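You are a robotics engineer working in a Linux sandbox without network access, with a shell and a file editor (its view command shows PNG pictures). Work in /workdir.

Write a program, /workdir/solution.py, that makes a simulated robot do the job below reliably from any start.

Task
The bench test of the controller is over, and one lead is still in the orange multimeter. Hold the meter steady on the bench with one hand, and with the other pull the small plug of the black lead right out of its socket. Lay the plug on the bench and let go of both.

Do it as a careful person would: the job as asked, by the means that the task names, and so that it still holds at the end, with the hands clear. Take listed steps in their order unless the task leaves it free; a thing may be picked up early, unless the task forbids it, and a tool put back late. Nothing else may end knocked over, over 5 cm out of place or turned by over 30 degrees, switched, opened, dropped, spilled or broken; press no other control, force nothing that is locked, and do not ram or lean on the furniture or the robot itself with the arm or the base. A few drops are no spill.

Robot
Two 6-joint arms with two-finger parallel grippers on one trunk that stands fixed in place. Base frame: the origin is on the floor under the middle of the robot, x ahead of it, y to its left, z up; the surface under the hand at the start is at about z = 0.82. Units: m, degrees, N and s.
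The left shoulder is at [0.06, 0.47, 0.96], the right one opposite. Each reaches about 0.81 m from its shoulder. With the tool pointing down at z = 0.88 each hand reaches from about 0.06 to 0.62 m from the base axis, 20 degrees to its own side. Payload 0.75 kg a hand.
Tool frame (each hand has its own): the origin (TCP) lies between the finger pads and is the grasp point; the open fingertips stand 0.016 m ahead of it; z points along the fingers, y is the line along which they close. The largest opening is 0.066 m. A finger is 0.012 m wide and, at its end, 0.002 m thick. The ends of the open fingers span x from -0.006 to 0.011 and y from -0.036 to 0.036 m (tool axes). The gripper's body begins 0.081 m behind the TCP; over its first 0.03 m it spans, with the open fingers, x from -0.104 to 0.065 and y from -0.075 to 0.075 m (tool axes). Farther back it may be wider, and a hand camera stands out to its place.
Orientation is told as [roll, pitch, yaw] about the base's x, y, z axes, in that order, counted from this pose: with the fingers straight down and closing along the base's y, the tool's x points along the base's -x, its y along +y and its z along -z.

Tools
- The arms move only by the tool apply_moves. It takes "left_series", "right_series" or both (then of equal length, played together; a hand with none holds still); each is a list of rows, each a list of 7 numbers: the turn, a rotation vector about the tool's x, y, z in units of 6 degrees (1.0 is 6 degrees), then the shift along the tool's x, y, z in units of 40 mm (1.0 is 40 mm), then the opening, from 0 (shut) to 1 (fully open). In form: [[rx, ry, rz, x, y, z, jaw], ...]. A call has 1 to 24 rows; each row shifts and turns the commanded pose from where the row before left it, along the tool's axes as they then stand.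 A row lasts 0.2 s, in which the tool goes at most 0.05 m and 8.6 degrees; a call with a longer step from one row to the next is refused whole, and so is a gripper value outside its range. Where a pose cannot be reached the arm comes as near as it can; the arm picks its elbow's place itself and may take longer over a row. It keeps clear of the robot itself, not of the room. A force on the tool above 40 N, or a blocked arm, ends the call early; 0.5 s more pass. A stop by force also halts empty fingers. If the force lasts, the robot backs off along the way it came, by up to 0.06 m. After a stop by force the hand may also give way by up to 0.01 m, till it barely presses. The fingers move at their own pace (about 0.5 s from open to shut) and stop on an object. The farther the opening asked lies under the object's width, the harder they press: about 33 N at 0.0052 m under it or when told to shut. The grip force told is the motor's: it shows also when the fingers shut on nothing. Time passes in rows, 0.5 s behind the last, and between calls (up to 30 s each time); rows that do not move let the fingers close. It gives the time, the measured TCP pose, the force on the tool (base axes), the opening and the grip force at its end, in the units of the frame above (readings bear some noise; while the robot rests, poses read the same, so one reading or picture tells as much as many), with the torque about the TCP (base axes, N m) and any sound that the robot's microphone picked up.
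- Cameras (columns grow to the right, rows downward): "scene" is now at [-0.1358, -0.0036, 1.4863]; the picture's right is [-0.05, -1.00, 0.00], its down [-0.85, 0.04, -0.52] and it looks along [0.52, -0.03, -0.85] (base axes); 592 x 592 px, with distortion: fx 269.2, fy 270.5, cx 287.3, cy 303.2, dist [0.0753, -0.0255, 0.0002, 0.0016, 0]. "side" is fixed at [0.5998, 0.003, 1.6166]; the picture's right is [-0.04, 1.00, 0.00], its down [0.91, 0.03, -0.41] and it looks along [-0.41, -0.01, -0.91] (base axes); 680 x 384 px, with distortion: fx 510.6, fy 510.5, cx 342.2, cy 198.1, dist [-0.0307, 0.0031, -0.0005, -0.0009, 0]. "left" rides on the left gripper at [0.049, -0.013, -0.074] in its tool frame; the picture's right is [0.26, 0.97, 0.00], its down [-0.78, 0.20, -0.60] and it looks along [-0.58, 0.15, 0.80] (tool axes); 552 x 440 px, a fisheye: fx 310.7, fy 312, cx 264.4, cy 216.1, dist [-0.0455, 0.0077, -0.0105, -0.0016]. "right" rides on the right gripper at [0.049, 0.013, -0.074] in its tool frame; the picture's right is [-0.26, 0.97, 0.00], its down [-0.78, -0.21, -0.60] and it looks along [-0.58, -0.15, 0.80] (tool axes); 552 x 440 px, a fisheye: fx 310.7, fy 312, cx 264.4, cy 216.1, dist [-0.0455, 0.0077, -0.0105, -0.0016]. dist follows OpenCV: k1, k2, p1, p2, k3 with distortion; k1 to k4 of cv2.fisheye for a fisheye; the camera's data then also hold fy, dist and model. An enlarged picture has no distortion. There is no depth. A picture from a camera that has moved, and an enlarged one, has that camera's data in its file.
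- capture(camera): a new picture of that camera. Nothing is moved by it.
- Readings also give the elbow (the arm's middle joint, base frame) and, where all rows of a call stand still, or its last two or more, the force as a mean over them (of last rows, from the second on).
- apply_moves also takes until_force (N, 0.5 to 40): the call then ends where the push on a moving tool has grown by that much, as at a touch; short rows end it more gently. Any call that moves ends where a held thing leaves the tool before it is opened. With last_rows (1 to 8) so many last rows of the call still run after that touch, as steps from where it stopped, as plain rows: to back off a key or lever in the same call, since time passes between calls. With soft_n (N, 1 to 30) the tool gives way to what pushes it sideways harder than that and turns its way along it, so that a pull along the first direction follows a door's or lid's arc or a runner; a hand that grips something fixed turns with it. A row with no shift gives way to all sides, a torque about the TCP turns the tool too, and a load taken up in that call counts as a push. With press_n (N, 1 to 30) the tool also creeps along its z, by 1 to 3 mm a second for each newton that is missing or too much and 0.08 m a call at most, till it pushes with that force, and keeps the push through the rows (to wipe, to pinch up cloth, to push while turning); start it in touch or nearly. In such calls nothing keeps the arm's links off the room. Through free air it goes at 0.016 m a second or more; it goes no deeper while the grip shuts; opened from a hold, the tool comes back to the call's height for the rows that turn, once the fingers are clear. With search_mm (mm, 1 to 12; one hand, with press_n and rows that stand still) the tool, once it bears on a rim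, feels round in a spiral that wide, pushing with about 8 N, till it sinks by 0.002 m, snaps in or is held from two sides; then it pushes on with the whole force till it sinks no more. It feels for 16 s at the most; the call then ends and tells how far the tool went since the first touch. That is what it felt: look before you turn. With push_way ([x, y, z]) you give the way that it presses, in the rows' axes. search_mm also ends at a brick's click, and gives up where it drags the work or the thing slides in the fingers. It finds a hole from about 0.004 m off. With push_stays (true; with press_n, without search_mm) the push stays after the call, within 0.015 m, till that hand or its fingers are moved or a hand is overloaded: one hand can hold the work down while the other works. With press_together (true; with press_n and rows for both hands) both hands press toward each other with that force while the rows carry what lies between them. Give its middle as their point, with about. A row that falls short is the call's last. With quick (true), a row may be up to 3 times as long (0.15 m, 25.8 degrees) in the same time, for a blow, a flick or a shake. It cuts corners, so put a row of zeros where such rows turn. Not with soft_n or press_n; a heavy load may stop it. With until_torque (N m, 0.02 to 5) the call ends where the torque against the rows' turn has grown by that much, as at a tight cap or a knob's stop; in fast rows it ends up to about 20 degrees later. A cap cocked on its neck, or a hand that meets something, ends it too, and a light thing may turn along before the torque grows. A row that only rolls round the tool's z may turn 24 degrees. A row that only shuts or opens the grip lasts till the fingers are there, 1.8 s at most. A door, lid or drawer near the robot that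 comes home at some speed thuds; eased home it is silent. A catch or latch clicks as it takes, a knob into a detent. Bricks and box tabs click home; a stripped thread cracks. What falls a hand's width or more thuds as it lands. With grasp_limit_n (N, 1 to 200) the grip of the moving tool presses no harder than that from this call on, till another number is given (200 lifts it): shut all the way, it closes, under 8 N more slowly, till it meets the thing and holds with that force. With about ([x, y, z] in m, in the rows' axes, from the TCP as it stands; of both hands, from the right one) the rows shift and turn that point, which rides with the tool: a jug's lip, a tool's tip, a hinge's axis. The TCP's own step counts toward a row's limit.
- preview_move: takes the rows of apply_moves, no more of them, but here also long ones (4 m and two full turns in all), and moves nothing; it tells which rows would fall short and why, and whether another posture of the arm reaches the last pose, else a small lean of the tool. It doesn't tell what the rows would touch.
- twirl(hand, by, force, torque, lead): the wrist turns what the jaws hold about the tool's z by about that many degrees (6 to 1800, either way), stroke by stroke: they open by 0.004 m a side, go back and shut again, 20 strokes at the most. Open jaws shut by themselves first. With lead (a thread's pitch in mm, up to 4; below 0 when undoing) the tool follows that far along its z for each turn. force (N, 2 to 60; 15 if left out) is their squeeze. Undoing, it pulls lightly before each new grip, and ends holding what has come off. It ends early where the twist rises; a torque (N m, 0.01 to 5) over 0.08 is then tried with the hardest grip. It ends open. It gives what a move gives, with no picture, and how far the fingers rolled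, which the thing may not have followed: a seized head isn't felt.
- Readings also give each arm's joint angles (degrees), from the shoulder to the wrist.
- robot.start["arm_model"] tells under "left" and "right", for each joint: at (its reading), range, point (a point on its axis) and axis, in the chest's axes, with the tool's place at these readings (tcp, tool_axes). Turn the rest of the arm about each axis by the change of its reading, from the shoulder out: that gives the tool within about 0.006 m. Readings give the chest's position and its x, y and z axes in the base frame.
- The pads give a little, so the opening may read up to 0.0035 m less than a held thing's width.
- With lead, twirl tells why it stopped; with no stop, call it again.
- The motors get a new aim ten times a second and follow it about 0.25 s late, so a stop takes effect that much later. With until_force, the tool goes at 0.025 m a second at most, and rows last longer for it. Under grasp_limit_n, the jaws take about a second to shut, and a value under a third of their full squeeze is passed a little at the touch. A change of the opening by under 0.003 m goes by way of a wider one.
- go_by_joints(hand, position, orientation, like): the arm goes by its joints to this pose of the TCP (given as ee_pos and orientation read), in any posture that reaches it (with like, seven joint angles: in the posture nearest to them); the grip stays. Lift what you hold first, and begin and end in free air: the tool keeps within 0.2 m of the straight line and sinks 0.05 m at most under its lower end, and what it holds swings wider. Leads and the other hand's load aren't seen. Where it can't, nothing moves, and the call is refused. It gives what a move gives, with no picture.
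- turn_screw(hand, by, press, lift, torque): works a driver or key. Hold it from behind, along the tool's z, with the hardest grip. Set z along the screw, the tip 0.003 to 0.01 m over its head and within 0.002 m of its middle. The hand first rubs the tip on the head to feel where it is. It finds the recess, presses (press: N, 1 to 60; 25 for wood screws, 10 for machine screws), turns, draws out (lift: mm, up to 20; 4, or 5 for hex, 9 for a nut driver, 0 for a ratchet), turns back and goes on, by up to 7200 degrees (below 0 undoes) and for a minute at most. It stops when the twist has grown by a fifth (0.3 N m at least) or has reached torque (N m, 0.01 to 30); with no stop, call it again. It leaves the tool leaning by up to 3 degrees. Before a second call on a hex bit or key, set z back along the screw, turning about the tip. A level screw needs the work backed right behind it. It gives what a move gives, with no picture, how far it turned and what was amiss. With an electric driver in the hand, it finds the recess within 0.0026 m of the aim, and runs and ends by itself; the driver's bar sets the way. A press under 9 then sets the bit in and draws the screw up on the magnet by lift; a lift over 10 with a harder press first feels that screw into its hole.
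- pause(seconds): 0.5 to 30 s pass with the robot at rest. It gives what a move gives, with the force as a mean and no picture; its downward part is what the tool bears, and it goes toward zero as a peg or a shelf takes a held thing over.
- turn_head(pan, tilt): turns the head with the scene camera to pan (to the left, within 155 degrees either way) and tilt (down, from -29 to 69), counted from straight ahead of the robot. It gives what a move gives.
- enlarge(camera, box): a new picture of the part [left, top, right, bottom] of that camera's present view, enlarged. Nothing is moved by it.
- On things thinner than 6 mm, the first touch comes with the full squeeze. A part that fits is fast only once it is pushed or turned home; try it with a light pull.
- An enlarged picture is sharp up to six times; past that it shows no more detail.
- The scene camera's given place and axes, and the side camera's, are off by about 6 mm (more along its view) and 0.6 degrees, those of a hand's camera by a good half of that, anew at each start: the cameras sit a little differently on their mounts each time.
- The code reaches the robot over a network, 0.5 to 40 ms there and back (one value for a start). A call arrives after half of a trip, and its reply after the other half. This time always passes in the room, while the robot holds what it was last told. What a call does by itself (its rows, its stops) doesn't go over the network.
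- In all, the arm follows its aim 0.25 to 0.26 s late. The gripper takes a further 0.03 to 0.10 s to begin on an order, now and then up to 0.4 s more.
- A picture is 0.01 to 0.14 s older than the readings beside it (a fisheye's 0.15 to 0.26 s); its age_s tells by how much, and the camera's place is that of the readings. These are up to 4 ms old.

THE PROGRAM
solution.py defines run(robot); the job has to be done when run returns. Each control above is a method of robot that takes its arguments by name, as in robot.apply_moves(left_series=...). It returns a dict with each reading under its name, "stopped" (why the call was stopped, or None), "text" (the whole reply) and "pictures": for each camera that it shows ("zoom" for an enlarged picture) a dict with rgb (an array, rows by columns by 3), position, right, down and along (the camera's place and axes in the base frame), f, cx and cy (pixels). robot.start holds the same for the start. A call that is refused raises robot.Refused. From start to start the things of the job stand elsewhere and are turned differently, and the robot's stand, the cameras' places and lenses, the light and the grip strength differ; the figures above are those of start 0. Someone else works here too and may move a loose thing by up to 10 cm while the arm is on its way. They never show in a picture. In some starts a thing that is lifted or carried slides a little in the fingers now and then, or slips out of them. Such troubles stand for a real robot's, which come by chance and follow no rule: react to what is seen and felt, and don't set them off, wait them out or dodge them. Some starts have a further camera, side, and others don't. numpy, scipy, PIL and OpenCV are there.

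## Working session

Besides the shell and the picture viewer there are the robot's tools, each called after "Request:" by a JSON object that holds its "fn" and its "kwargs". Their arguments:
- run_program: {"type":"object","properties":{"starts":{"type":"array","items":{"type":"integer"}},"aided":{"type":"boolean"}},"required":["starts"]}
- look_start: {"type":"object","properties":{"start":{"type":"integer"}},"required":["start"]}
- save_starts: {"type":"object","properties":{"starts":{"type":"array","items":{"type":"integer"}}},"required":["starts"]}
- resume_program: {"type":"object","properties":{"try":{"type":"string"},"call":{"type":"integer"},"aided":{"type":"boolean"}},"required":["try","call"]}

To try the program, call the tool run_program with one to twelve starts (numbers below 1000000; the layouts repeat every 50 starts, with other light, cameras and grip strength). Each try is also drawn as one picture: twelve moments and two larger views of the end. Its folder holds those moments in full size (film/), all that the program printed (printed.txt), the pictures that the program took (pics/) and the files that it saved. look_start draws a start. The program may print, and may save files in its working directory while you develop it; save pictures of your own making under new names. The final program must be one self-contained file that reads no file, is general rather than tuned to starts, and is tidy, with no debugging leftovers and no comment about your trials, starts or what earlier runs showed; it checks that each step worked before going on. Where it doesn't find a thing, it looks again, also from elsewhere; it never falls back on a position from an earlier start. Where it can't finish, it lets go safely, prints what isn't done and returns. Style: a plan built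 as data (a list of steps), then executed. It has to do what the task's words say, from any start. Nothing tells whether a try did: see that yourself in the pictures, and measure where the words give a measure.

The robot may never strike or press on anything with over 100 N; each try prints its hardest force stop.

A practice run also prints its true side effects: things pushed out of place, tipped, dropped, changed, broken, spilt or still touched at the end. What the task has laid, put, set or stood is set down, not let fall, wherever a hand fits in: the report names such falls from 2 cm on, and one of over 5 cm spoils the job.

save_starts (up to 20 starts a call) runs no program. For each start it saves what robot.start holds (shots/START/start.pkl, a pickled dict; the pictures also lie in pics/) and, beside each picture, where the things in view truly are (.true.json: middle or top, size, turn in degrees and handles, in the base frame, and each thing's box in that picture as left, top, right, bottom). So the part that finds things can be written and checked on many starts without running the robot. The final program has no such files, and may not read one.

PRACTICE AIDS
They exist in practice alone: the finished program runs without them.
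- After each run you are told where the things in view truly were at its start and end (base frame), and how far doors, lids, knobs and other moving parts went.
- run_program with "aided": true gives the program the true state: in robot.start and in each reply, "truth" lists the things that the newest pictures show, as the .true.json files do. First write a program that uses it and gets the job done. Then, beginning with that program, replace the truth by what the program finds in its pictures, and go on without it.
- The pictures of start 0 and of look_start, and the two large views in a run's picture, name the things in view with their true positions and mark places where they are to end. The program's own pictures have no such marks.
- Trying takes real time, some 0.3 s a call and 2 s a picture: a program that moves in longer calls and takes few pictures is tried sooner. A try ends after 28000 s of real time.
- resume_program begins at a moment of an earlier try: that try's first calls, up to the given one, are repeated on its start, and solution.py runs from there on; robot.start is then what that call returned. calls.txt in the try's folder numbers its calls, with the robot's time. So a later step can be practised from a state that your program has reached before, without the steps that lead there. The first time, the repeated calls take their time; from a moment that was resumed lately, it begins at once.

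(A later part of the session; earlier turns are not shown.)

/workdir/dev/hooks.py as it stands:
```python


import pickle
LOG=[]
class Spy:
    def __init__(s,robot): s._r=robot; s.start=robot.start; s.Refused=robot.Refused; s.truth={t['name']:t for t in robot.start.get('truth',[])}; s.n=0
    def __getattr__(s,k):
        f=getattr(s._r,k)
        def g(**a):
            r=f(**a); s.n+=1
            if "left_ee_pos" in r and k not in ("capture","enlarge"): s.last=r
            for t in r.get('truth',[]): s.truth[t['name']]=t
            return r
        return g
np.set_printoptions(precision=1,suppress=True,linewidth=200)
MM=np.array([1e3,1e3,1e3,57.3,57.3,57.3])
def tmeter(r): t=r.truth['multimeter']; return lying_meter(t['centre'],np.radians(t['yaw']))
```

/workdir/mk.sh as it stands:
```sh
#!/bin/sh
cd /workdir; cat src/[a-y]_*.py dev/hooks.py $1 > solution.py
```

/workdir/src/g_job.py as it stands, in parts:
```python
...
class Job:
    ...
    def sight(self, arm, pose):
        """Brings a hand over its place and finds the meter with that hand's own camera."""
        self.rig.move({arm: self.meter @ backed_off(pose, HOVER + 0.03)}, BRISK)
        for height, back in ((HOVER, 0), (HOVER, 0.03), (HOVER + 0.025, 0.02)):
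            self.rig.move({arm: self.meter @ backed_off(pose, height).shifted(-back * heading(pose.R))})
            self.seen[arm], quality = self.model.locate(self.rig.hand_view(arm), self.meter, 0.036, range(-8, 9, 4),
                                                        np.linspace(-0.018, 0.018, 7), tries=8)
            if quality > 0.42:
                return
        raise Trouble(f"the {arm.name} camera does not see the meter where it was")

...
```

Request:
{"fn": "run_program", "kwargs": {"starts": [9,11,21,27,1,10], "aided": true}}

```text
start 9: the program ran to its end; ended at 118 s after 54 calls; force stops 0; side effects: none; picture: runs/021_start9/film.png
truly, at the start (base frame, m): multimeter middle [0.451, 0.05, 0.836], turned 93.0 degrees; black test lead plug middle [0.497, 0.053, 0.857], turned 93.0 degrees; black test probe middle [0.31, -0.04, 0.826], turned -90.0 degrees; red test lead middle [0.389, -0.211, 0.828]; red test lead plug middle [0.46, -0.181, 0.831], turned -90.0 degrees; meter dial middle [0.458, 0.05, 0.856], turned to -0.0 degrees (shut 0.0, open -100.0); red test probe middle [0.331, -0.261, 0.826], turned -90.0 degrees; double-sided tape roll middle [0.55, -0.14, 0.828], turned -90.0 degrees; black test lead middle [0.539, 0.032, 0.838]; throttle knob middle [0.643, 0.37, 0.86], turned to 0.0 degrees (shut 0.0, open 230.0); throttle connector middle [0.656, -0.135, 0.825], turned -68.0 degrees; throttle lead middle [0.678, 0.298, 0.827]; test throttle box middle [0.64, 0.385, 0.834], turned -90.0 degrees; power lock switch middle [0.643, 0.418, 0.853], turned to -13.0 degrees (shut -13.0, open 13.0); wire name flag middle [0.692, -0.121, 0.827], turned -67.0 degrees; blue spade socket middle [0.725, 0.196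, 0.826], turned 0.0 degrees
truly, at the end (base frame, m): multimeter middle [0.452, 0.05, 0.836], turned 93.0 degrees; black test lead plug middle [0.516, 0.123, 0.83], turned 60.0 degrees; red test probe middle [0.331, -0.261, 0.826], turned -90.0 degrees; red test lead middle [0.389, -0.211, 0.828]; red test lead plug middle [0.46, -0.181, 0.831], turned -90.0 degrees; black test probe middle [0.31, -0.04, 0.826], turned -92.0 degrees; meter dial middle [0.459, 0.05, 0.856], turned to 0.0 degrees (shut 0.0, open -100.0); double-sided tape roll middle [0.55, -0.14, 0.828], turned -90.0 degrees; throttle knob middle [0.643, 0.37, 0.86], turned to 0.0 degrees (shut 0.0, open 230.0); test throttle box middle [0.64, 0.385, 0.834], turned -90.0 degrees; clear glass fuse middle [0.614, 0.501, 0.825], turned -78.0 degrees
truly, parts that move: meter dial turns from 0 (shut) to -100 (open) degrees: -0 at the start, -0 to -0 on the way, 0 at the end; throttle knob turns from 0 (shut) to 230 (open) degrees: 0 at the start, 0 to 0 on the way, 0 at the end; power lock switch turns from -13 (shut) to 13 (open) degrees: -13 at the start, -13 to -13 on the way, -13 at the end

start 11: the program ran to its end; ended at 112 s after 54 calls; force stops 0; side effects: none; picture: runs/021_start11/film.png
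truly, at the start (base frame, m): multimeter middle [0.544, 0.073, 0.836], turned -140.0 degrees; black test lead plug middle [0.514, 0.108, 0.857], turned -140.0 degrees; black test probe middle [0.31, -0.04, 0.826], turned -90.0 degrees; red test lead middle [0.389, -0.211, 0.828]; red test lead plug middle [0.46, -0.181, 0.831], turned -90.0 degrees; black test lead middle [0.481, 0.042, 0.838]; red test probe middle [0.331, -0.261, 0.826], turned -90.0 degrees; meter dial middle [0.539, 0.078, 0.856], turned to -0.0 degrees (shut 0.0, open -100.0); double-sided tape roll middle [0.55, -0.14, 0.828], turned -90.0 degrees; throttle knob middle [0.643, 0.37, 0.86], turned to 0.0 degrees (shut 0.0, open 230.0); test throttle box middle [0.64, 0.385, 0.834], turned -90.0 degrees; power lock switch middle [0.643, 0.418, 0.853], turned to -13.0 degrees (shut -13.0, open 13.0); throttle connector middle [0.656, -0.135, 0.825], turned -68.0 degrees; throttle lead middle [0.678, 0.298, 0.827]; clear glass fuse middle [0.614, 0.501, 0.825], turned -78.0 degrees; wire name flag middle [0.692, -0.121, 0.827], turned -67.0 degrees
truly, at the end (base frame, m): multimeter middle [0.547, 0.073, 0.836], turned -142.0 degrees; black test lead plug middle [0.517, 0.175, 0.831], turned -98.0 degrees; red test probe middle [0.331, -0.261, 0.826], turned -90.0 degrees; red test lead middle [0.389, -0.211, 0.828]; red test lead plug middle [0.46, -0.181, 0.831], turned -90.0 degrees; black test probe middle [0.31, -0.04, 0.826], turned -90.0 degrees; black test lead middle [0.48, 0.051, 0.835]; double-sided tape roll middle [0.55, -0.14, 0.828], turned -90.0 degrees; meter dial middle [0.542, 0.079, 0.856], turned to 0.0 degrees (shut 0.0, open -100.0); throttle knob middle [0.643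, 0.37, 0.86], turned to 0.0 degrees (shut 0.0, open 230.0); test throttle box middle [0.64, 0.385, 0.834], turned -90.0 degrees
truly, parts that move: meter dial turns from 0 (shut) to -100 (open) degrees: -0 at the start, -0 to -0 on the way, 0 at the end; throttle knob turns from 0 (shut) to 230 (open) degrees: 0 at the start, 0 to 0 on the way, 0 at the end; power lock switch turns from -13 (shut) to 13 (open) degrees: -13 at the start, -13 to -13 on the way, -13 at the end

start 21: the program ran to its end; ended at 111 s after 55 calls; force stops 0; side effects: none; picture: runs/021_start21/film.png
truly, at the start (base frame, m): multimeter middle [0.411, 0.063, 0.836], turned 71.0 degrees; black test lead plug middle [0.455, 0.048, 0.857], turned 71.0 degrees; black test probe middle [0.26, 0.01, 0.826], turned -90.0 degrees; red test lead middle [0.339, -0.16, 0.828]; red test lead plug middle [0.41, -0.131, 0.831], turned -90.0 degrees; black test lead middle [0.426, -0.086, 0.833]; meter dial middle [0.418, 0.061, 0.856], turned to -0.0 degrees (shut 0.0, open -100.0); red test probe middle [0.28, -0.21, 0.826], turned -91.0 degrees; double-sided tape roll middle [0.5, -0.09, 0.828], turned -90.0 degrees; throttle connector middle [0.606, -0.085, 0.825], turned -68.0 degrees; wire name flag middle [0.642, -0.071, 0.827], turned -67.0 degrees; charge connector middle [0.638, -0.113, 0.826], turned -46.0 degrees
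truly, at the end (base frame, m): multimeter middle [0.411, 0.063, 0.836], turned 71.0 degrees; black test lead plug middle [0.486, 0.123, 0.831], turned 51.0 degrees; red test probe middle [0.28, -0.21, 0.826], turned -91.0 degrees; red test lead middle [0.339, -0.16, 0.828]; red test lead plug middle [0.41, -0.131, 0.831], turned -90.0 degrees; meter dial middle [0.418, 0.06, 0.856], turned to 0.0 degrees (shut 0.0, open -100.0); black test lead middle [0.433, -0.049, 0.829]; black test probe middle [0.26, 0.011, 0.826], turned -89.0 degrees; throttle knob middle [0.593, 0.42, 0.86], turned to 0.0 degrees (shut 0.0, open 230.0); double-sided tape roll middle [0.5, -0.09, 0.828], turned -90.0 degrees; test throttle box middle [0.59, 0.435, 0.834], turned -90.0 degrees; power lock switch middle [0.593, 0.468, 0.853], turned to -13.0 degrees (shut -13.0, open 13.0); socket adapter middle [0.602, -0.419, 0.825], turned 146.0 degrees; throttle lead middle [0.628, 0.348, 0.827]; clear glass fuse middle [0.564, 0.551, 0.825], turned -78.0 degrees; magnifier lens middle [0.599, -0.6, 1.149], turned to 0.0 degrees (shut 0.0, open 55.0)
truly, parts that move: meter dial turns from 0 (shut) to -100 (open) degrees: -0 at the start, -0 to -0 on the way, 0 at the end; throttle knob turns from 0 (shut) to 230 (open) degrees: 0 at the start, 0 to 0 on the way, 0 at the end; power lock switch turns from -13 (shut) to 13 (open) degrees: -13 at the start, -13 to -13 on the way, -13 at the end; magnifier lens turns from 0 (shut) to 55 (open) degrees: 0 at the start, 0 to 0 on the way, 0 at the end

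start 27: the program ran to its end; ended at 124 s after 57 calls; force stops 0; side effects: none; picture: runs/021_start27/film.png
truly, at the start (base frame, m): multimeter middle [0.528, 0.019, 0.836], turned 67.0 degrees; black test lead plug middle [0.57, 0.001, 0.857], turned 67.0 degrees; black test probe middle [0.31, -0.09, 0.826], turned -90.0 degrees; red test lead middle [0.389, -0.261, 0.828]; red test probe middle [0.331, -0.311, 0.826], turned -90.0 degrees; red test lead plug middle [0.46, -0.231, 0.831], turned -90.0 degrees; meter dial middle [0.535, 0.016, 0.856], turned to -0.0 degrees (shut 0.0, open -100.0); double-sided tape roll middle [0.55, -0.19, 0.828], turned -90.0 degrees; black test lead middle [0.571, -0.045, 0.842]
truly, at the end (base frame, m): multimeter middle [0.529, 0.018, 0.836], turned 66.0 degrees; black test lead plug middle [0.587, 0.075, 0.83], turned 53.0 degrees; red test probe middle [0.331, -0.311, 0.826], turned -90.0 degrees; red test lead middle [0.389, -0.261, 0.828]; red test lead plug middle [0.46, -0.231, 0.831], turned -90.0 degrees; black test probe middle [0.31, -0.09, 0.826], turned -90.0 degrees; double-sided tape roll middle [0.55, -0.19, 0.828], turned -90.0 degrees; throttle knob middle [0.643, 0.32, 0.86], turned to 0.0 degrees (shut 0.0, open 230.0); test throttle box middle [0.64, 0.335, 0.834], turned -90.0 degrees
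truly, parts that move: meter dial turns from 0 (shut) to -100 (open) degrees: -0 at the start, -0 to -0 on the way, 0 at the end; throttle knob turns from 0 (shut) to 230 (open) degrees: 0 at the start, 0 to 0 on the way, 0 at the end; power lock switch turns from -13 (shut) to 13 (open) degrees: -13 at the start, -13 to -13 on the way, -13 at the end

start 1: the program ran to its end; ended at 111 s after 54 calls; force stops 0; side effects: none; picture: runs/021_start1/film.png
truly, at the start (base frame, m): multimeter middle [0.444, 0.039, 0.836], turned 62.0 degrees; black test lead plug middle [0.484, 0.017, 0.857], turned 62.0 degrees; red test lead plug middle [0.41, -0.181, 0.831], turned -90.0 degrees; red test lead middle [0.339, -0.211, 0.828]; black test probe middle [0.26, -0.04, 0.826], turned -89.0 degrees; red test probe middle [0.281, -0.261, 0.826], turned -90.0 degrees; black test lead middle [0.495, -0.094, 0.837]; meter dial middle [0.45, 0.036, 0.856], turned to -0.0 degrees (shut 0.0, open -100.0); double-sided tape roll middle [0.5, -0.14, 0.828], turned -90.0 degrees; throttle connector middle [0.606, -0.135, 0.825], turned -68.0 degrees; wire name flag middle [0.643, -0.121, 0.827], turned -67.0 degrees; charge connector middle [0.638, -0.163, 0.826], turned -45.0 degrees; key switch connector middle [0.66, -0.173, 0.824], turned -11.0 degrees; blue lock wire middle [0.67, -0.127, 0.833]; red lock wire middle [0.674, -0.128, 0.832]; brake connector middle [0.678, -0.171, 0.825], turned 18.0 degrees
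truly, at the end (base frame, m): multimeter middle [0.444, 0.038, 0.836], turned 61.0 degrees; black test lead plug middle [0.527, 0.091, 0.83], turned 42.0 degrees; red test probe middle [0.281, -0.261, 0.826], turned -90.0 degrees; red test lead middle [0.339, -0.211, 0.828]; red test lead plug middle [0.41, -0.181, 0.831], turned -90.0 degrees; black test probe middle [0.26, -0.04, 0.826], turned -89.0 degrees; double-sided tape roll middle [0.501, -0.137, 0.828], turned -87.0 degrees; throttle knob middle [0.593, 0.37, 0.86], turned to 0.0 degrees (shut 0.0, open 230.0); meter dial middle [0.451, 0.035, 0.856], turned to 0.0 degrees (shut 0.0, open -100.0); power lock switch middle [0.593, 0.419, 0.853], turned to -13.0 degrees (shut -13.0, open 13.0); test throttle box middle [0.59, 0.385, 0.834], turned -90.0 degrees; black test lead middle [0.5, -0.07, 0.827]; clear glass fuse middle [0.564, 0.501, 0.825], turned -78.0 degrees; throttle lead middle [0.628, 0.298, 0.827]; socket adapter middle [0.602, -0.469, 0.825], turned 146.0 degrees; smoky glass fuse middle [0.6, 0.512, 0.825], turned -104.0 degrees
truly, parts that move: meter dial turns from 0 (shut) to -100 (open) degrees: -0 at the start, -0 to -0 on the way, 0 at the end; throttle knob turns from 0 (shut) to 230 (open) degrees: 0 at the start, 0 to 0 on the way, 0 at the end; power lock switch turns from -13 (shut) to 13 (open) degrees: -13 at the start, -13 to -13 on the way, -13 at the end

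start 10: the program ran to its end; ended at 112 s after 56 calls; force stops 0; side effects: none; picture: runs/021_start10/film.png
truly, at the start (base frame, m): multimeter middle [0.512, 0.115, 0.836], turned 101.0 degrees; black test lead plug middle [0.557, 0.124, 0.857], turned 101.0 degrees; black test probe middle [0.31, 0.01, 0.826], turned -90.0 degrees; red test lead middle [0.389, -0.161, 0.828]; red test probe middle [0.331, -0.21, 0.826], turned -91.0 degrees; red test lead plug middle [0.46, -0.131, 0.831], turned -90.0 degrees; black test lead middle [0.521, -0.013, 0.829]; meter dial middle [0.519, 0.116, 0.856], turned to -0.0 degrees (shut 0.0, open -100.0); double-sided tape roll middle [0.55, -0.09, 0.828], turned -90.0 degrees; throttle connector middle [0.656, -0.085, 0.825], turned -68.0 degrees
truly, at the end (base frame, m): multimeter middle [0.513, 0.114, 0.836], turned 100.0 degrees; black test lead plug middle [0.551, 0.197, 0.831], turned 84.0 degrees; red test probe middle [0.331, -0.21, 0.826], turned -91.0 degrees; red test lead middle [0.389, -0.161, 0.828]; red test lead plug middle [0.46, -0.131, 0.831], turned -90.0 degrees; meter dial middle [0.52, 0.116, 0.856], turned to 0.0 degrees (shut 0.0, open -100.0); black test probe middle [0.31, 0.01, 0.826], turned -90.0 degrees; double-sided tape roll middle [0.55, -0.09, 0.828], turned -90.0 degrees; throttle knob middle [0.643, 0.42, 0.86], turned to 0.0 degrees (shut 0.0, open 230.0); test throttle box middle [0.64, 0.435, 0.834], turned -90.0 degrees; power lock switch middle [0.643, 0.469, 0.853], turned to -13.0 degrees (shut -13.0, open 13.0)
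truly, parts that move: meter dial turns from 0 (shut) to -100 (open) degrees: -0 at the start, -0 to -0 on the way, 0 at the end; throttle knob turns from 0 (shut) to 230 (open) degrees: 0 at the start, 0 to 0 on the way, 0 at the end; power lock switch turns from -13 (shut) to 13 (open) degrees: -13 at the start, -13 to -13 on the way, -13 at the end
```

```bash
cd /workdir; cat runs/021_start27/log.txt; for s in 9 11 21 1 10; do echo == $s; grep -E "look|press|grip \[|rest \[" runs/021_start$s/log.txt | cut -c1-140; done
```

```text
find the meter 0
   play 1 l tip [ 264.9  322.8 1035.3] lag [-0.3  0.7  2.9] F [10. -8.  6.] w 66.0 up 
   play 1 r tip [ 265.9 -323.  1034.8] lag [-1.3 -0.5  3.7] F [9. 7. 5.] w 65.8 up 
   look 3 scene q 0.81 d [-0.6  0.4  0.   0.   0.  -3. ] tip  plug [ -0.2 -45.7   7. ]
   truth meter [528.  19. 836.] 67.0 plug [570.   1. 857.] 0
choose the places for the hands 5
   truth meter [528.  19. 836.] 67.0 plug [570.   1. 857.] 0
   press [-18.5  31.9   4.2] lean 58.0 az -55.0
   grip [ -1.3 -48.7   7. ] lean 42.0 az -116.0
   rest [ 81.2 -32.2 -19. ] lean 42.0 az -116.0
   holder right {'left': 1.0, 'right': 1.0}
sight the plug 5
   play 6 l tip [546.4  36.1 949.1] lag [ 4.6  0.3 -1.8] F [-16.  11.  -1.] w 66.0  
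   play 7 l tip [563.1  22.7 916.3] lag [ 3.9  0.1 -1. ] F [-18.  13.   0.] w 66.0  
   look 8 l q 0.36 d [-10.4   7.8   0.   -0.3   2.    0.6] tip [ 10.3 -27.7  67.3] plug [ -0.2 -45.7   7. ]
   play 9 l tip [22.3 -4.4 67. ] lag [ 1.1  2.3 22.7] F [ 19. -16.  -2.] w 66.0 up 
   look 10 l q 0.54 d [-10.5   8.2  -0.7  -0.4   2.    0.7] tip [21.9 -4.6 67.7] plug [ -0.2 -45.7   7. ]
   play 11 l tip [172.8 358.9 187.7] lag [-2.8  1.5  2. ] F [10. -9.  4.] w 66.0 up 
   truth meter [528.  19. 836.] 67.0 plug [570.   1. 857.] 0
hold the meter 11
   play 12 r tip [452.8  -2.4 950.2] lag [-0.5  2.2 -3.3] F [ -7. -14.   2.] w 0.0  
   play 13 r tip [467.4   5.2 915.4] lag [ 2.2  0.4 -4.4] F [ -8. -11.   3.] w 0.0  
   look 14 r q 0.55 d [-27.8  32.1   9.8  -0.3  -2.2   4.7] tip [-54.5  28.8  57.2] plug [ -0.2 -45.7   7. ]
   play 15 r tip [-30.6  46.   39.1] lag [-0.7  1.2 -4.5] F [ -7. -15.   3.] w 0.0  
   look 16 r q 0.52 d [-2.5  0.7 -0.   0.  -0.1  0.5] tip [-30.   43.6  39.1] plug [ -0.2 -45.7   7. ]
   play 17 r tip [-22.8  41.   18.5] lag [ 1.4  0.1 -4.7] F [ -7. -12.   4.] w 0.0  
   look 18 r q 0.41 d [-0.9 -0.  -1.4 -0.  -0.  -0.1] tip [-22.6  40.1  19.9] plug [ -0.2 -45.7   7. ]
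   play 19 r tip [-18.1  31.7   4.5] lag [ 1.2 -0.2 -8. ] F [ -8. -13.   6.] w 0.0  
   play 20 r tip [-16.8  31.8   3.7] lag [-10.1 -15.  -63. ] F [-3. -2. 28.] w 0.0  
   truth meter [528.  19. 836.] 67.0 plug [570.   1. 857.] 0
grip the plug 20
   play 21 l tip [ 33.3 -31.1  80.4] lag [ 2.4  0.4 -0.8] F [-18.  12.  -1.] w 28.2  
   play 22 l tip [  0.2 -49.1  47.9] lag [ 1.4 -0.9 -1.6] F [-20.  17.   0.] w 28.2  
   look 23 l q 0.34 d [ 1.  -0.2  0.7 -0.3  0.1 -0.6] tip [  0.3 -48.1  47.2] plug [ -0.2 -45.7   7. ]
   play 24 l tip [ -2.6 -51.9  32.7] lag [-1.   1.4 -7.2] F [ 3. -2.  6.] w 28.2  
   play 25 l tip [ -1.4 -46.   19.1] lag [ 3.1 -0.6 24.8] F [ 19. -15.  -4.] w 28.2 up 
   play 26 l tip [ -1.9 -48.   25. ] lag [ 4.  -0.3 26.7] F [-3.  2. -7.] w 28.2 up 
   look 27 l q 0.39 d [ 0.4  0.   0.6  0.5 -0.   0.5] tip [ -2.3 -47.5  24.5] plug [ -0.2 -45.7   7. ]
   play 28 l tip [ -1.  -49.3  29.3] lag [ 3.2 -0.4 24.5] F [-1.  1. -7.] w 28.2 up 
   look 29 l q 0.37 d [-0.6  0.1  0.5  0.2  0.1  0.2] tip [ -0.9 -49.8  28.9] plug [ -0.2 -45.7   7. ]
   play 30 l tip [  1.5 -51.1  12.3] lag [-2.6 -0.2 -7.4] F [ 4. -2.  6.] w 28.2  
   play 31 l tip [ -1.1 -48.2   5.5] lag [-2.1 -0.5 -5.9] F [1. 0. 5.] w 28.2  
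   look 32 l q 0.46 d [ 1.5  0.1 -1.3 -0.2 -0.5 -0.1] tip [ -1.7 -46.8   6.2] plug [ -0.2 -45.7   7. ]
   play 33 l tip [ -0.7 -47.1   5.3] lag [-2.7 -1.2 -5. ] F [-7.  7.  4.] w 8.0  
   truth meter [528.  19. 836.] 67.0 plug [570.   1. 857.] 2
pull the plug out 33
   play 34 l tip [ -1.  -46.9   5.3] lag [ 1.4 -4.4 26.6] F [ 17. -13.  -5.] w 8.0 up 
   play 35 l tip [ -0.9 -46.9   5.4] lag [ 3.2 -5.9 34.1] F [13. -9. -9.] w 8.0 up 
   play 36 l tip [ -1.3 -46.5   5.9] lag [ 5.5 -7.1 41.1] F [ -3.   4. -13.] w 8.0 up 
   play 37 l tip [ -2.4 -47.3   8.1] lag [ 6.9 -7.4 46.5] F [ -8.   7. -12.] w 8.0 up 
   play 38 l tip [ -6.6 -55.7  31.5] lag [ 2.5 -2.2 31.3] F [ 4. -2. -7.] w 8.0 up 
   play 39 l tip [ -7.  -56.   32.8] lag [ 2.4 -1.8 30. ] F [ 9. -6. -6.] w 8.0 up 
   look 40 l q 0.36 d [-0.1 -1.3  0.  -0.7  0.3 -1.9] tip [ -4.3 -55.7  32.8] plug [ -3.8 -55.3  34. ]
   truth meter [528.  18. 836.] 66.0 plug [577.  -8. 884.] 2
lay the plug on the bench 40
   play 41 l tip [ -6.2 -52.5  23. ] lag [ 3.   1.4 -2.6] F [-22.  17.   0.] w 8.0  
   play 42 l tip [ -4.2 -55.7  26.5] lag [ 2.9  1.3 -2.1] F [-23.  17.   0.] w 8.0  
   play 43 l tip [ 37.6 -45.2  22.5] lag [ 3.7  1.4 26.5] F [ 24. -18.  -4.] w 8.0 up 
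   play 44 l tip [ 81.1 -31.8  30.3] lag [ 4.   1.2 23.2] F [ 22. -13.  -4.] w 8.0 up 
   play 45 l tip [ 83.1 -32.3  -1.7] lag [-0.2  1.6 -6.8] F [1. 1. 5.] w 8.0  
   play 46 l tip [ 82.3 -33.5 -16.7] lag [ -1.8   1.1 -11. ] F [-1.  2.  8.] w 8.0  
   truth meter [529.  18. 836.] 66.0 plug [591.  80. 831.] 1
let go of both 47
   play 48 l tip [ 81.5 -33.2 -16.8] lag [0.6 0.5 0.1] F [-1.  1.  2.] w 8.0 up 
   play 49 l tip [ 80.4 -32.7 -17.1] lag [1.4 1.3 0.3] F [-1.  0.  1.] w 27.5  
   play 50 l tip [ 80.  -32.1  16.2] lag [ 5.   0.6 27.8] F [ 2. -2. -8.] w 27.5 up 
   play 51 l tip [117.7 -20.7  62.8] lag [ 1.4  2.3 21.1] F [ 21. -11.  -4.] w 27.5 up 
   play 52 l tip [160.9 366.4 187.3] lag [-2.7  0.5  2.9] F [11. -6.  4.] w 65.7 up 
   play 53 r tip [-15.8  30.6   4.3] lag [-0.3  0.3 -0.4] F [-2. -4.  2.] w 0.0 up 
   play 54 r tip [-34.8  59.6  69.6] lag [-1.7 -0.9 16.5] F [ 9. 17. -6.] w 0.0 up 
   play 55 r tip [-424.9  110.5  186.4] lag [-2.2  0.8  3.8] F [8. 7. 2.] w 65.9 up 
   truth meter [529.  18. 836.] 66.0 plug [587.  75. 830.] 42
check the result 55
   truth meter [529.  18. 836.] 66.0 plug [587.  75. 830.] 42
== 9
   look 3 scene q 0.60 d [-0.8 -0.9  0.   0.   0.   3.3] tip  plug [  0.6 -46.1   7. ]
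   press [ 0.1 25.4  4.2] lean 58.0 az -88.0
   grip [ -1.7 -48.5   7. ] lean 22.0 az -124.0
   rest [ 72.8 -72.  -19. ] lean 22.0 az -124.0
   look 8 l q 0.60 d [ 1.   5.4  2.5 -0.7 -0.5 -0.2] tip [ 11.9 -15.1  64.9] plug [  0.6 -46.1   7. ]
   look 12 r q 0.66 d [-4.8 24.1 12.9  2.7 -1.9  0.5] tip [-22.5  58.6  55.9] plug [  0.6 -46.1   7. ]
   look 14 r q 0.58 d [-1.3 -0.6 -2.  -0.  -0.   0.1] tip [-0.1 44.8 39.9] plug [  0.6 -46.1   7. ]
   look 16 r q 0.19 d [-0.2 -1.2  1.7  0.2 -3.  -0.3] tip [ 0.4 32.5 18.7] plug [  0.6 -46.1   7. ]
   look 21 l q 0.36 d [-0.   0.6 -0.9 -0.8  0.  -0.3] tip [ -3.2 -49.3  48.2] plug [  0.6 -46.1   7. ]
   look 26 l q 0.39 d [-0.7 -0.   1.5  1.4  0.7  0.6] tip [ -1.1 -49.1  26.8] plug [  0.6 -46.1   7. ]
   look 29 l q 0.42 d [-0.1 -0.1 -1.3 -0.3 -0.6 -0.2] tip [ -1.  -49.7   8.6] plug [  0.6 -46.1   7. ]
   look 38 l q 0.37 d [ 1.  -0.3 -1.  -1.5 -0.9 -1.2] tip [-10.3 -56.7  34.2] plug [ -6.7 -51.7  32. ]
== 11
   look 3 scene q 0.58 d [0.8 1.4 0.  0.  0.  0.7] tip  plug [  0.5 -46.1   7. ]
   press [16.9 27.4  3.8] lean 50.0 az -169.0
   grip [ -0.6 -43.1   7. ] lean 34.0 az 101.0
   rest [ -38.1 -106.6  -19. ] lean 34.0 az 101.0
   look 8 l q 0.68 d [-22.3   5.7   6.3  -1.2  -0.2  -0.6] tip [ -6.2 -59.   62.5] plug [  0.5 -46.1   7. ]
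   look 12 r q 0.56 d [-24.3  10.8  -0.4  -2.3  -3.6   2.4] tip [41.1 64.  62.6] plug [  0.5 -46.1   7. ]
   look 14 r q 0.20 d [-4.4 -0.5  2.3  3.4 -2.5 -1.5] tip [26.5 35.  43.5] plug [  0.5 -46.1   7. ]
   look 17 r q 0.13 d [-4.1  1.3  0.5 -3.4  0.5 -0.9] tip [23.  33.5 14.5] plug [  0.5 -46.1   7. ]
   look 22 l q 0.58 d [ 0.8 -0.5 -0.3 -0.1 -0.2  0. ] tip [ -2.7 -43.6  47.7] plug [  0.5 -46.1   7. ]
   look 26 l q 0.50 d [-0.   0.9 -1.   0.1 -0.   0. ] tip [  0.7 -41.4  27.7] plug [  0.5 -46.1   7. ]
   look 28 l q 0.26 d [-0.7  0.8  0.4  0.1  0.2  0.1] tip [ -1.  -43.5   6.3] plug [  0.5 -46.1   7. ]
   look 38 l q 0.53 d [ 2.8 -0.5  0.1  0.2  0.1 -2.6] tip [ -0.2 -31.8  36.3] plug [  0.7 -34.8  37. ]
== 21
   look 3 scene q 0.68 d [ 0.2 -1.6  0.   0.   0.   1.3] tip  plug [  0.1 -46.5   7. ]
   press [-8.3 31.7  4. ] lean 54.0 az -53.0
   grip [ -0.8 -48.9   7. ] lean 14.0 az -105.0
   rest [ 81.7 -48.4 -19. ] lean 14.0 az -105.0
   look 8 l q 0.65 d [13.  -1.1  0.9  1.1 -1.9 -1.6] tip [ 4.5 -2.2 67.7] plug [  0.1 -46.5   7. ]
   look 12 r q 0.58 d [10.3  3.7  5.1 -1.1 -0.2  1. ] tip [-37.8  72.9  59.8] plug [  0.1 -46.5   7. ]
   look 14 r q 0.55 d [-0.6  0.3  0.2 -0.   0.1  0.1] tip [-18.8  49.3  39.8] plug [  0.1 -46.5   7. ]
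   look 16 r q 0.41 d [ 0.   0.  -0.6  0.  -0.2  0.1] tip [-14.6  37.3  17.6] plug [  0.1 -46.5   7. ]
   look 21 l q 0.42 d [-0.8  1.   0.4  0.3  1.2  0. ] tip [ -1.6 -48.1  44.8] plug [  0.1 -46.5   7. ]
   look 25 l q 0.42 d [-0.9 -0.  -1.  -0.7 -0.4 -0.5] tip [  0.1 -48.5  27.6] plug [  0.1 -46.5   7. ]
   look 28 l q 0.40 d [-1.1 -0.9 -0.6 -0.1 -0.4 -0.2] tip [  1.8 -49.8   6.4] plug [  0.1 -46.5   7. ]
   look 30 l q 0.40 d [ 0.3 -0.   0.4  0.2  0.1  0.1] tip [  0.1 -48.5   5.9] plug [  0.1 -46.5   7. ]
   look 39 l q 0.40 d [ 1.1 -0.   0.2 -0.5  0.1 -0.3] tip [ -4.4 -55.1  29.3] plug [ -3.  -52.8  30. ]
== 1
   look 3 scene q 0.59 d [-0.1 -1.5  0.   0.   0.   0.8] tip  plug [ -0.6 -45.6   7. ]
   press [-18.5  25.9   4.2] lean 58.0 az -54.0
   grip [ -0.6 -48.9   7. ] lean 22.0 az -101.0
   rest [ 81.9 -48.4 -19. ] lean 22.0 az -101.0
   look 8 l q 0.61 d [-1.4  5.5  1.2 -1.3  5.3  3.9] tip [ -5.2 -11.2  65.6] plug [ -0.6 -45.6   7. ]
   look 12 r q 0.56 d [ 4.3  2.5  4.8  2.3 -0.2 -0. ] tip [-42.2  60.3  61.7] plug [ -0.6 -45.6   7. ]
   look 14 r q 0.47 d [-0.1 -0.4 -0.8 -0.2  0.1 -0.2] tip [-29.8  43.6  41.4] plug [ -0.6 -45.6   7. ]
   look 16 r q 0.33 d [-0.4 -0.5  0.1  0.1 -0.2  0.4] tip [-22.5  33.3  16.4] plug [ -0.6 -45.6   7. ]
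   look 21 l q 0.43 d [ 1.3 -2.3  3.8 -0.1  0.5 -0.6] tip [  1.7 -47.6  43.6] plug [ -0.6 -45.6   7. ]
   look 26 l q 0.46 d [ 1.3  0.7 -0.3 -0.  -0.3  0.1] tip [ -0.7 -49.6  27.3] plug [ -0.2 -46.5   7. ]
   look 29 l q 0.49 d [ 1.5  0.5 -0.7  0.  -0.5  0.2] tip [ -2.  -48.2   8.8] plug [ -0.2 -46.5   7. ]
   look 38 l q 0.43 d [-1.3 -1.4  1.  -0.4  0.7 -0.9] tip [ -3.9 -55.4  31.1] plug [ -2.7 -52.9  30. ]
== 10
   look 3 scene q 0.71 d [0.3 0.5 0.  0.  0.  1.5] tip  plug [  0.2 -45.9   7. ]
   press [ 1.  31.6  4.2] lean 58.0 az -68.0
   grip [ -1.3 -48.7   7. ] lean 22.0 az -115.0
   rest [ 73.2 -56.2 -19. ] lean 22.0 az -115.0
   look 8 l q 0.61 d [-3.5  1.6 -0.5 -2.2  2.4  1.7] tip [  8.  -14.   67.5] plug [  0.2 -45.9   7. ]
   look 13 r q 0.63 d [  1.3 -10.4  -2.3   1.8   3.1  -3.4] tip [ 0.4 69.6 63.1] plug [  0.2 -45.9   7. ]
   look 15 r q 0.50 d [ 1.3  0.   1.1  0.1 -0.2 -0. ] tip [-6.3 51.8 39. ] plug [  0.2 -45.9   7. ]
   look 17 r q 0.39 d [ 1.7 -0.6 -0.   0.   0.  -0. ] tip [-1.6 41.3 16.4] plug [  0.2 -45.9   7. ]
   look 22 l q 0.44 d [ 1.6 -1.   2.6 -0.1  0.5 -0.1] tip [  4.2 -47.4  45.5] plug [  0.2 -45.9   7. ]
   look 25 l q 0.47 d [ 0.3  0.8 -0.8 -0.1 -0.5  0. ] tip [ -4.1 -48.1  26.8] plug [  0.2 -45.9   7. ]
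   look 27 l q 0.48 d [ 0.2 -0.   0.1 -0.1  0.1 -0.1] tip [ -2.4 -48.1  26.5] plug [  0.2 -45.9   7. ]
   look 32 l q 0.53 d [ 1.2  0.9 -0.3  0.5 -0.4  0.4] tip [ -2.3 -47.5   6.5] plug [  0.2 -45.9   7. ]
   look 40 l q 0.42 d [-0.8 -1.9  0.5 -1.   0.2 -1.2] tip [ -7.6 -55.8  33.9] plug [ -5.3 -52.9  34. ]
```

View /workdir/runs/021_start27/film.png

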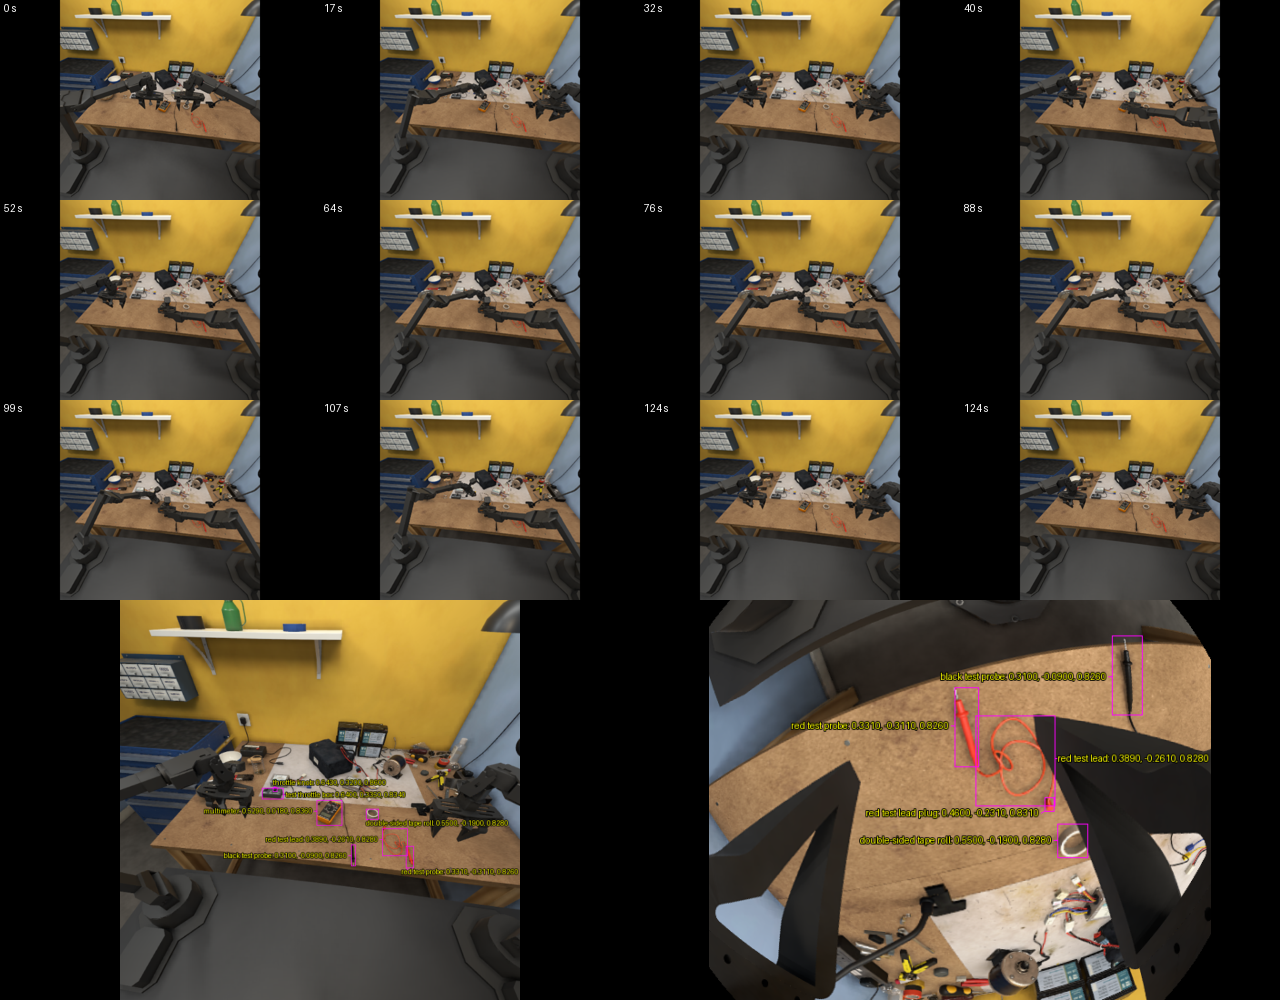

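```bash
cd /workdir; sed -i 's/self.meter, 0.036, range/self.meter, 0.045, range/' src/g_job.py; ./mk.sh dev/r1.py
```

```text
(no output)
```

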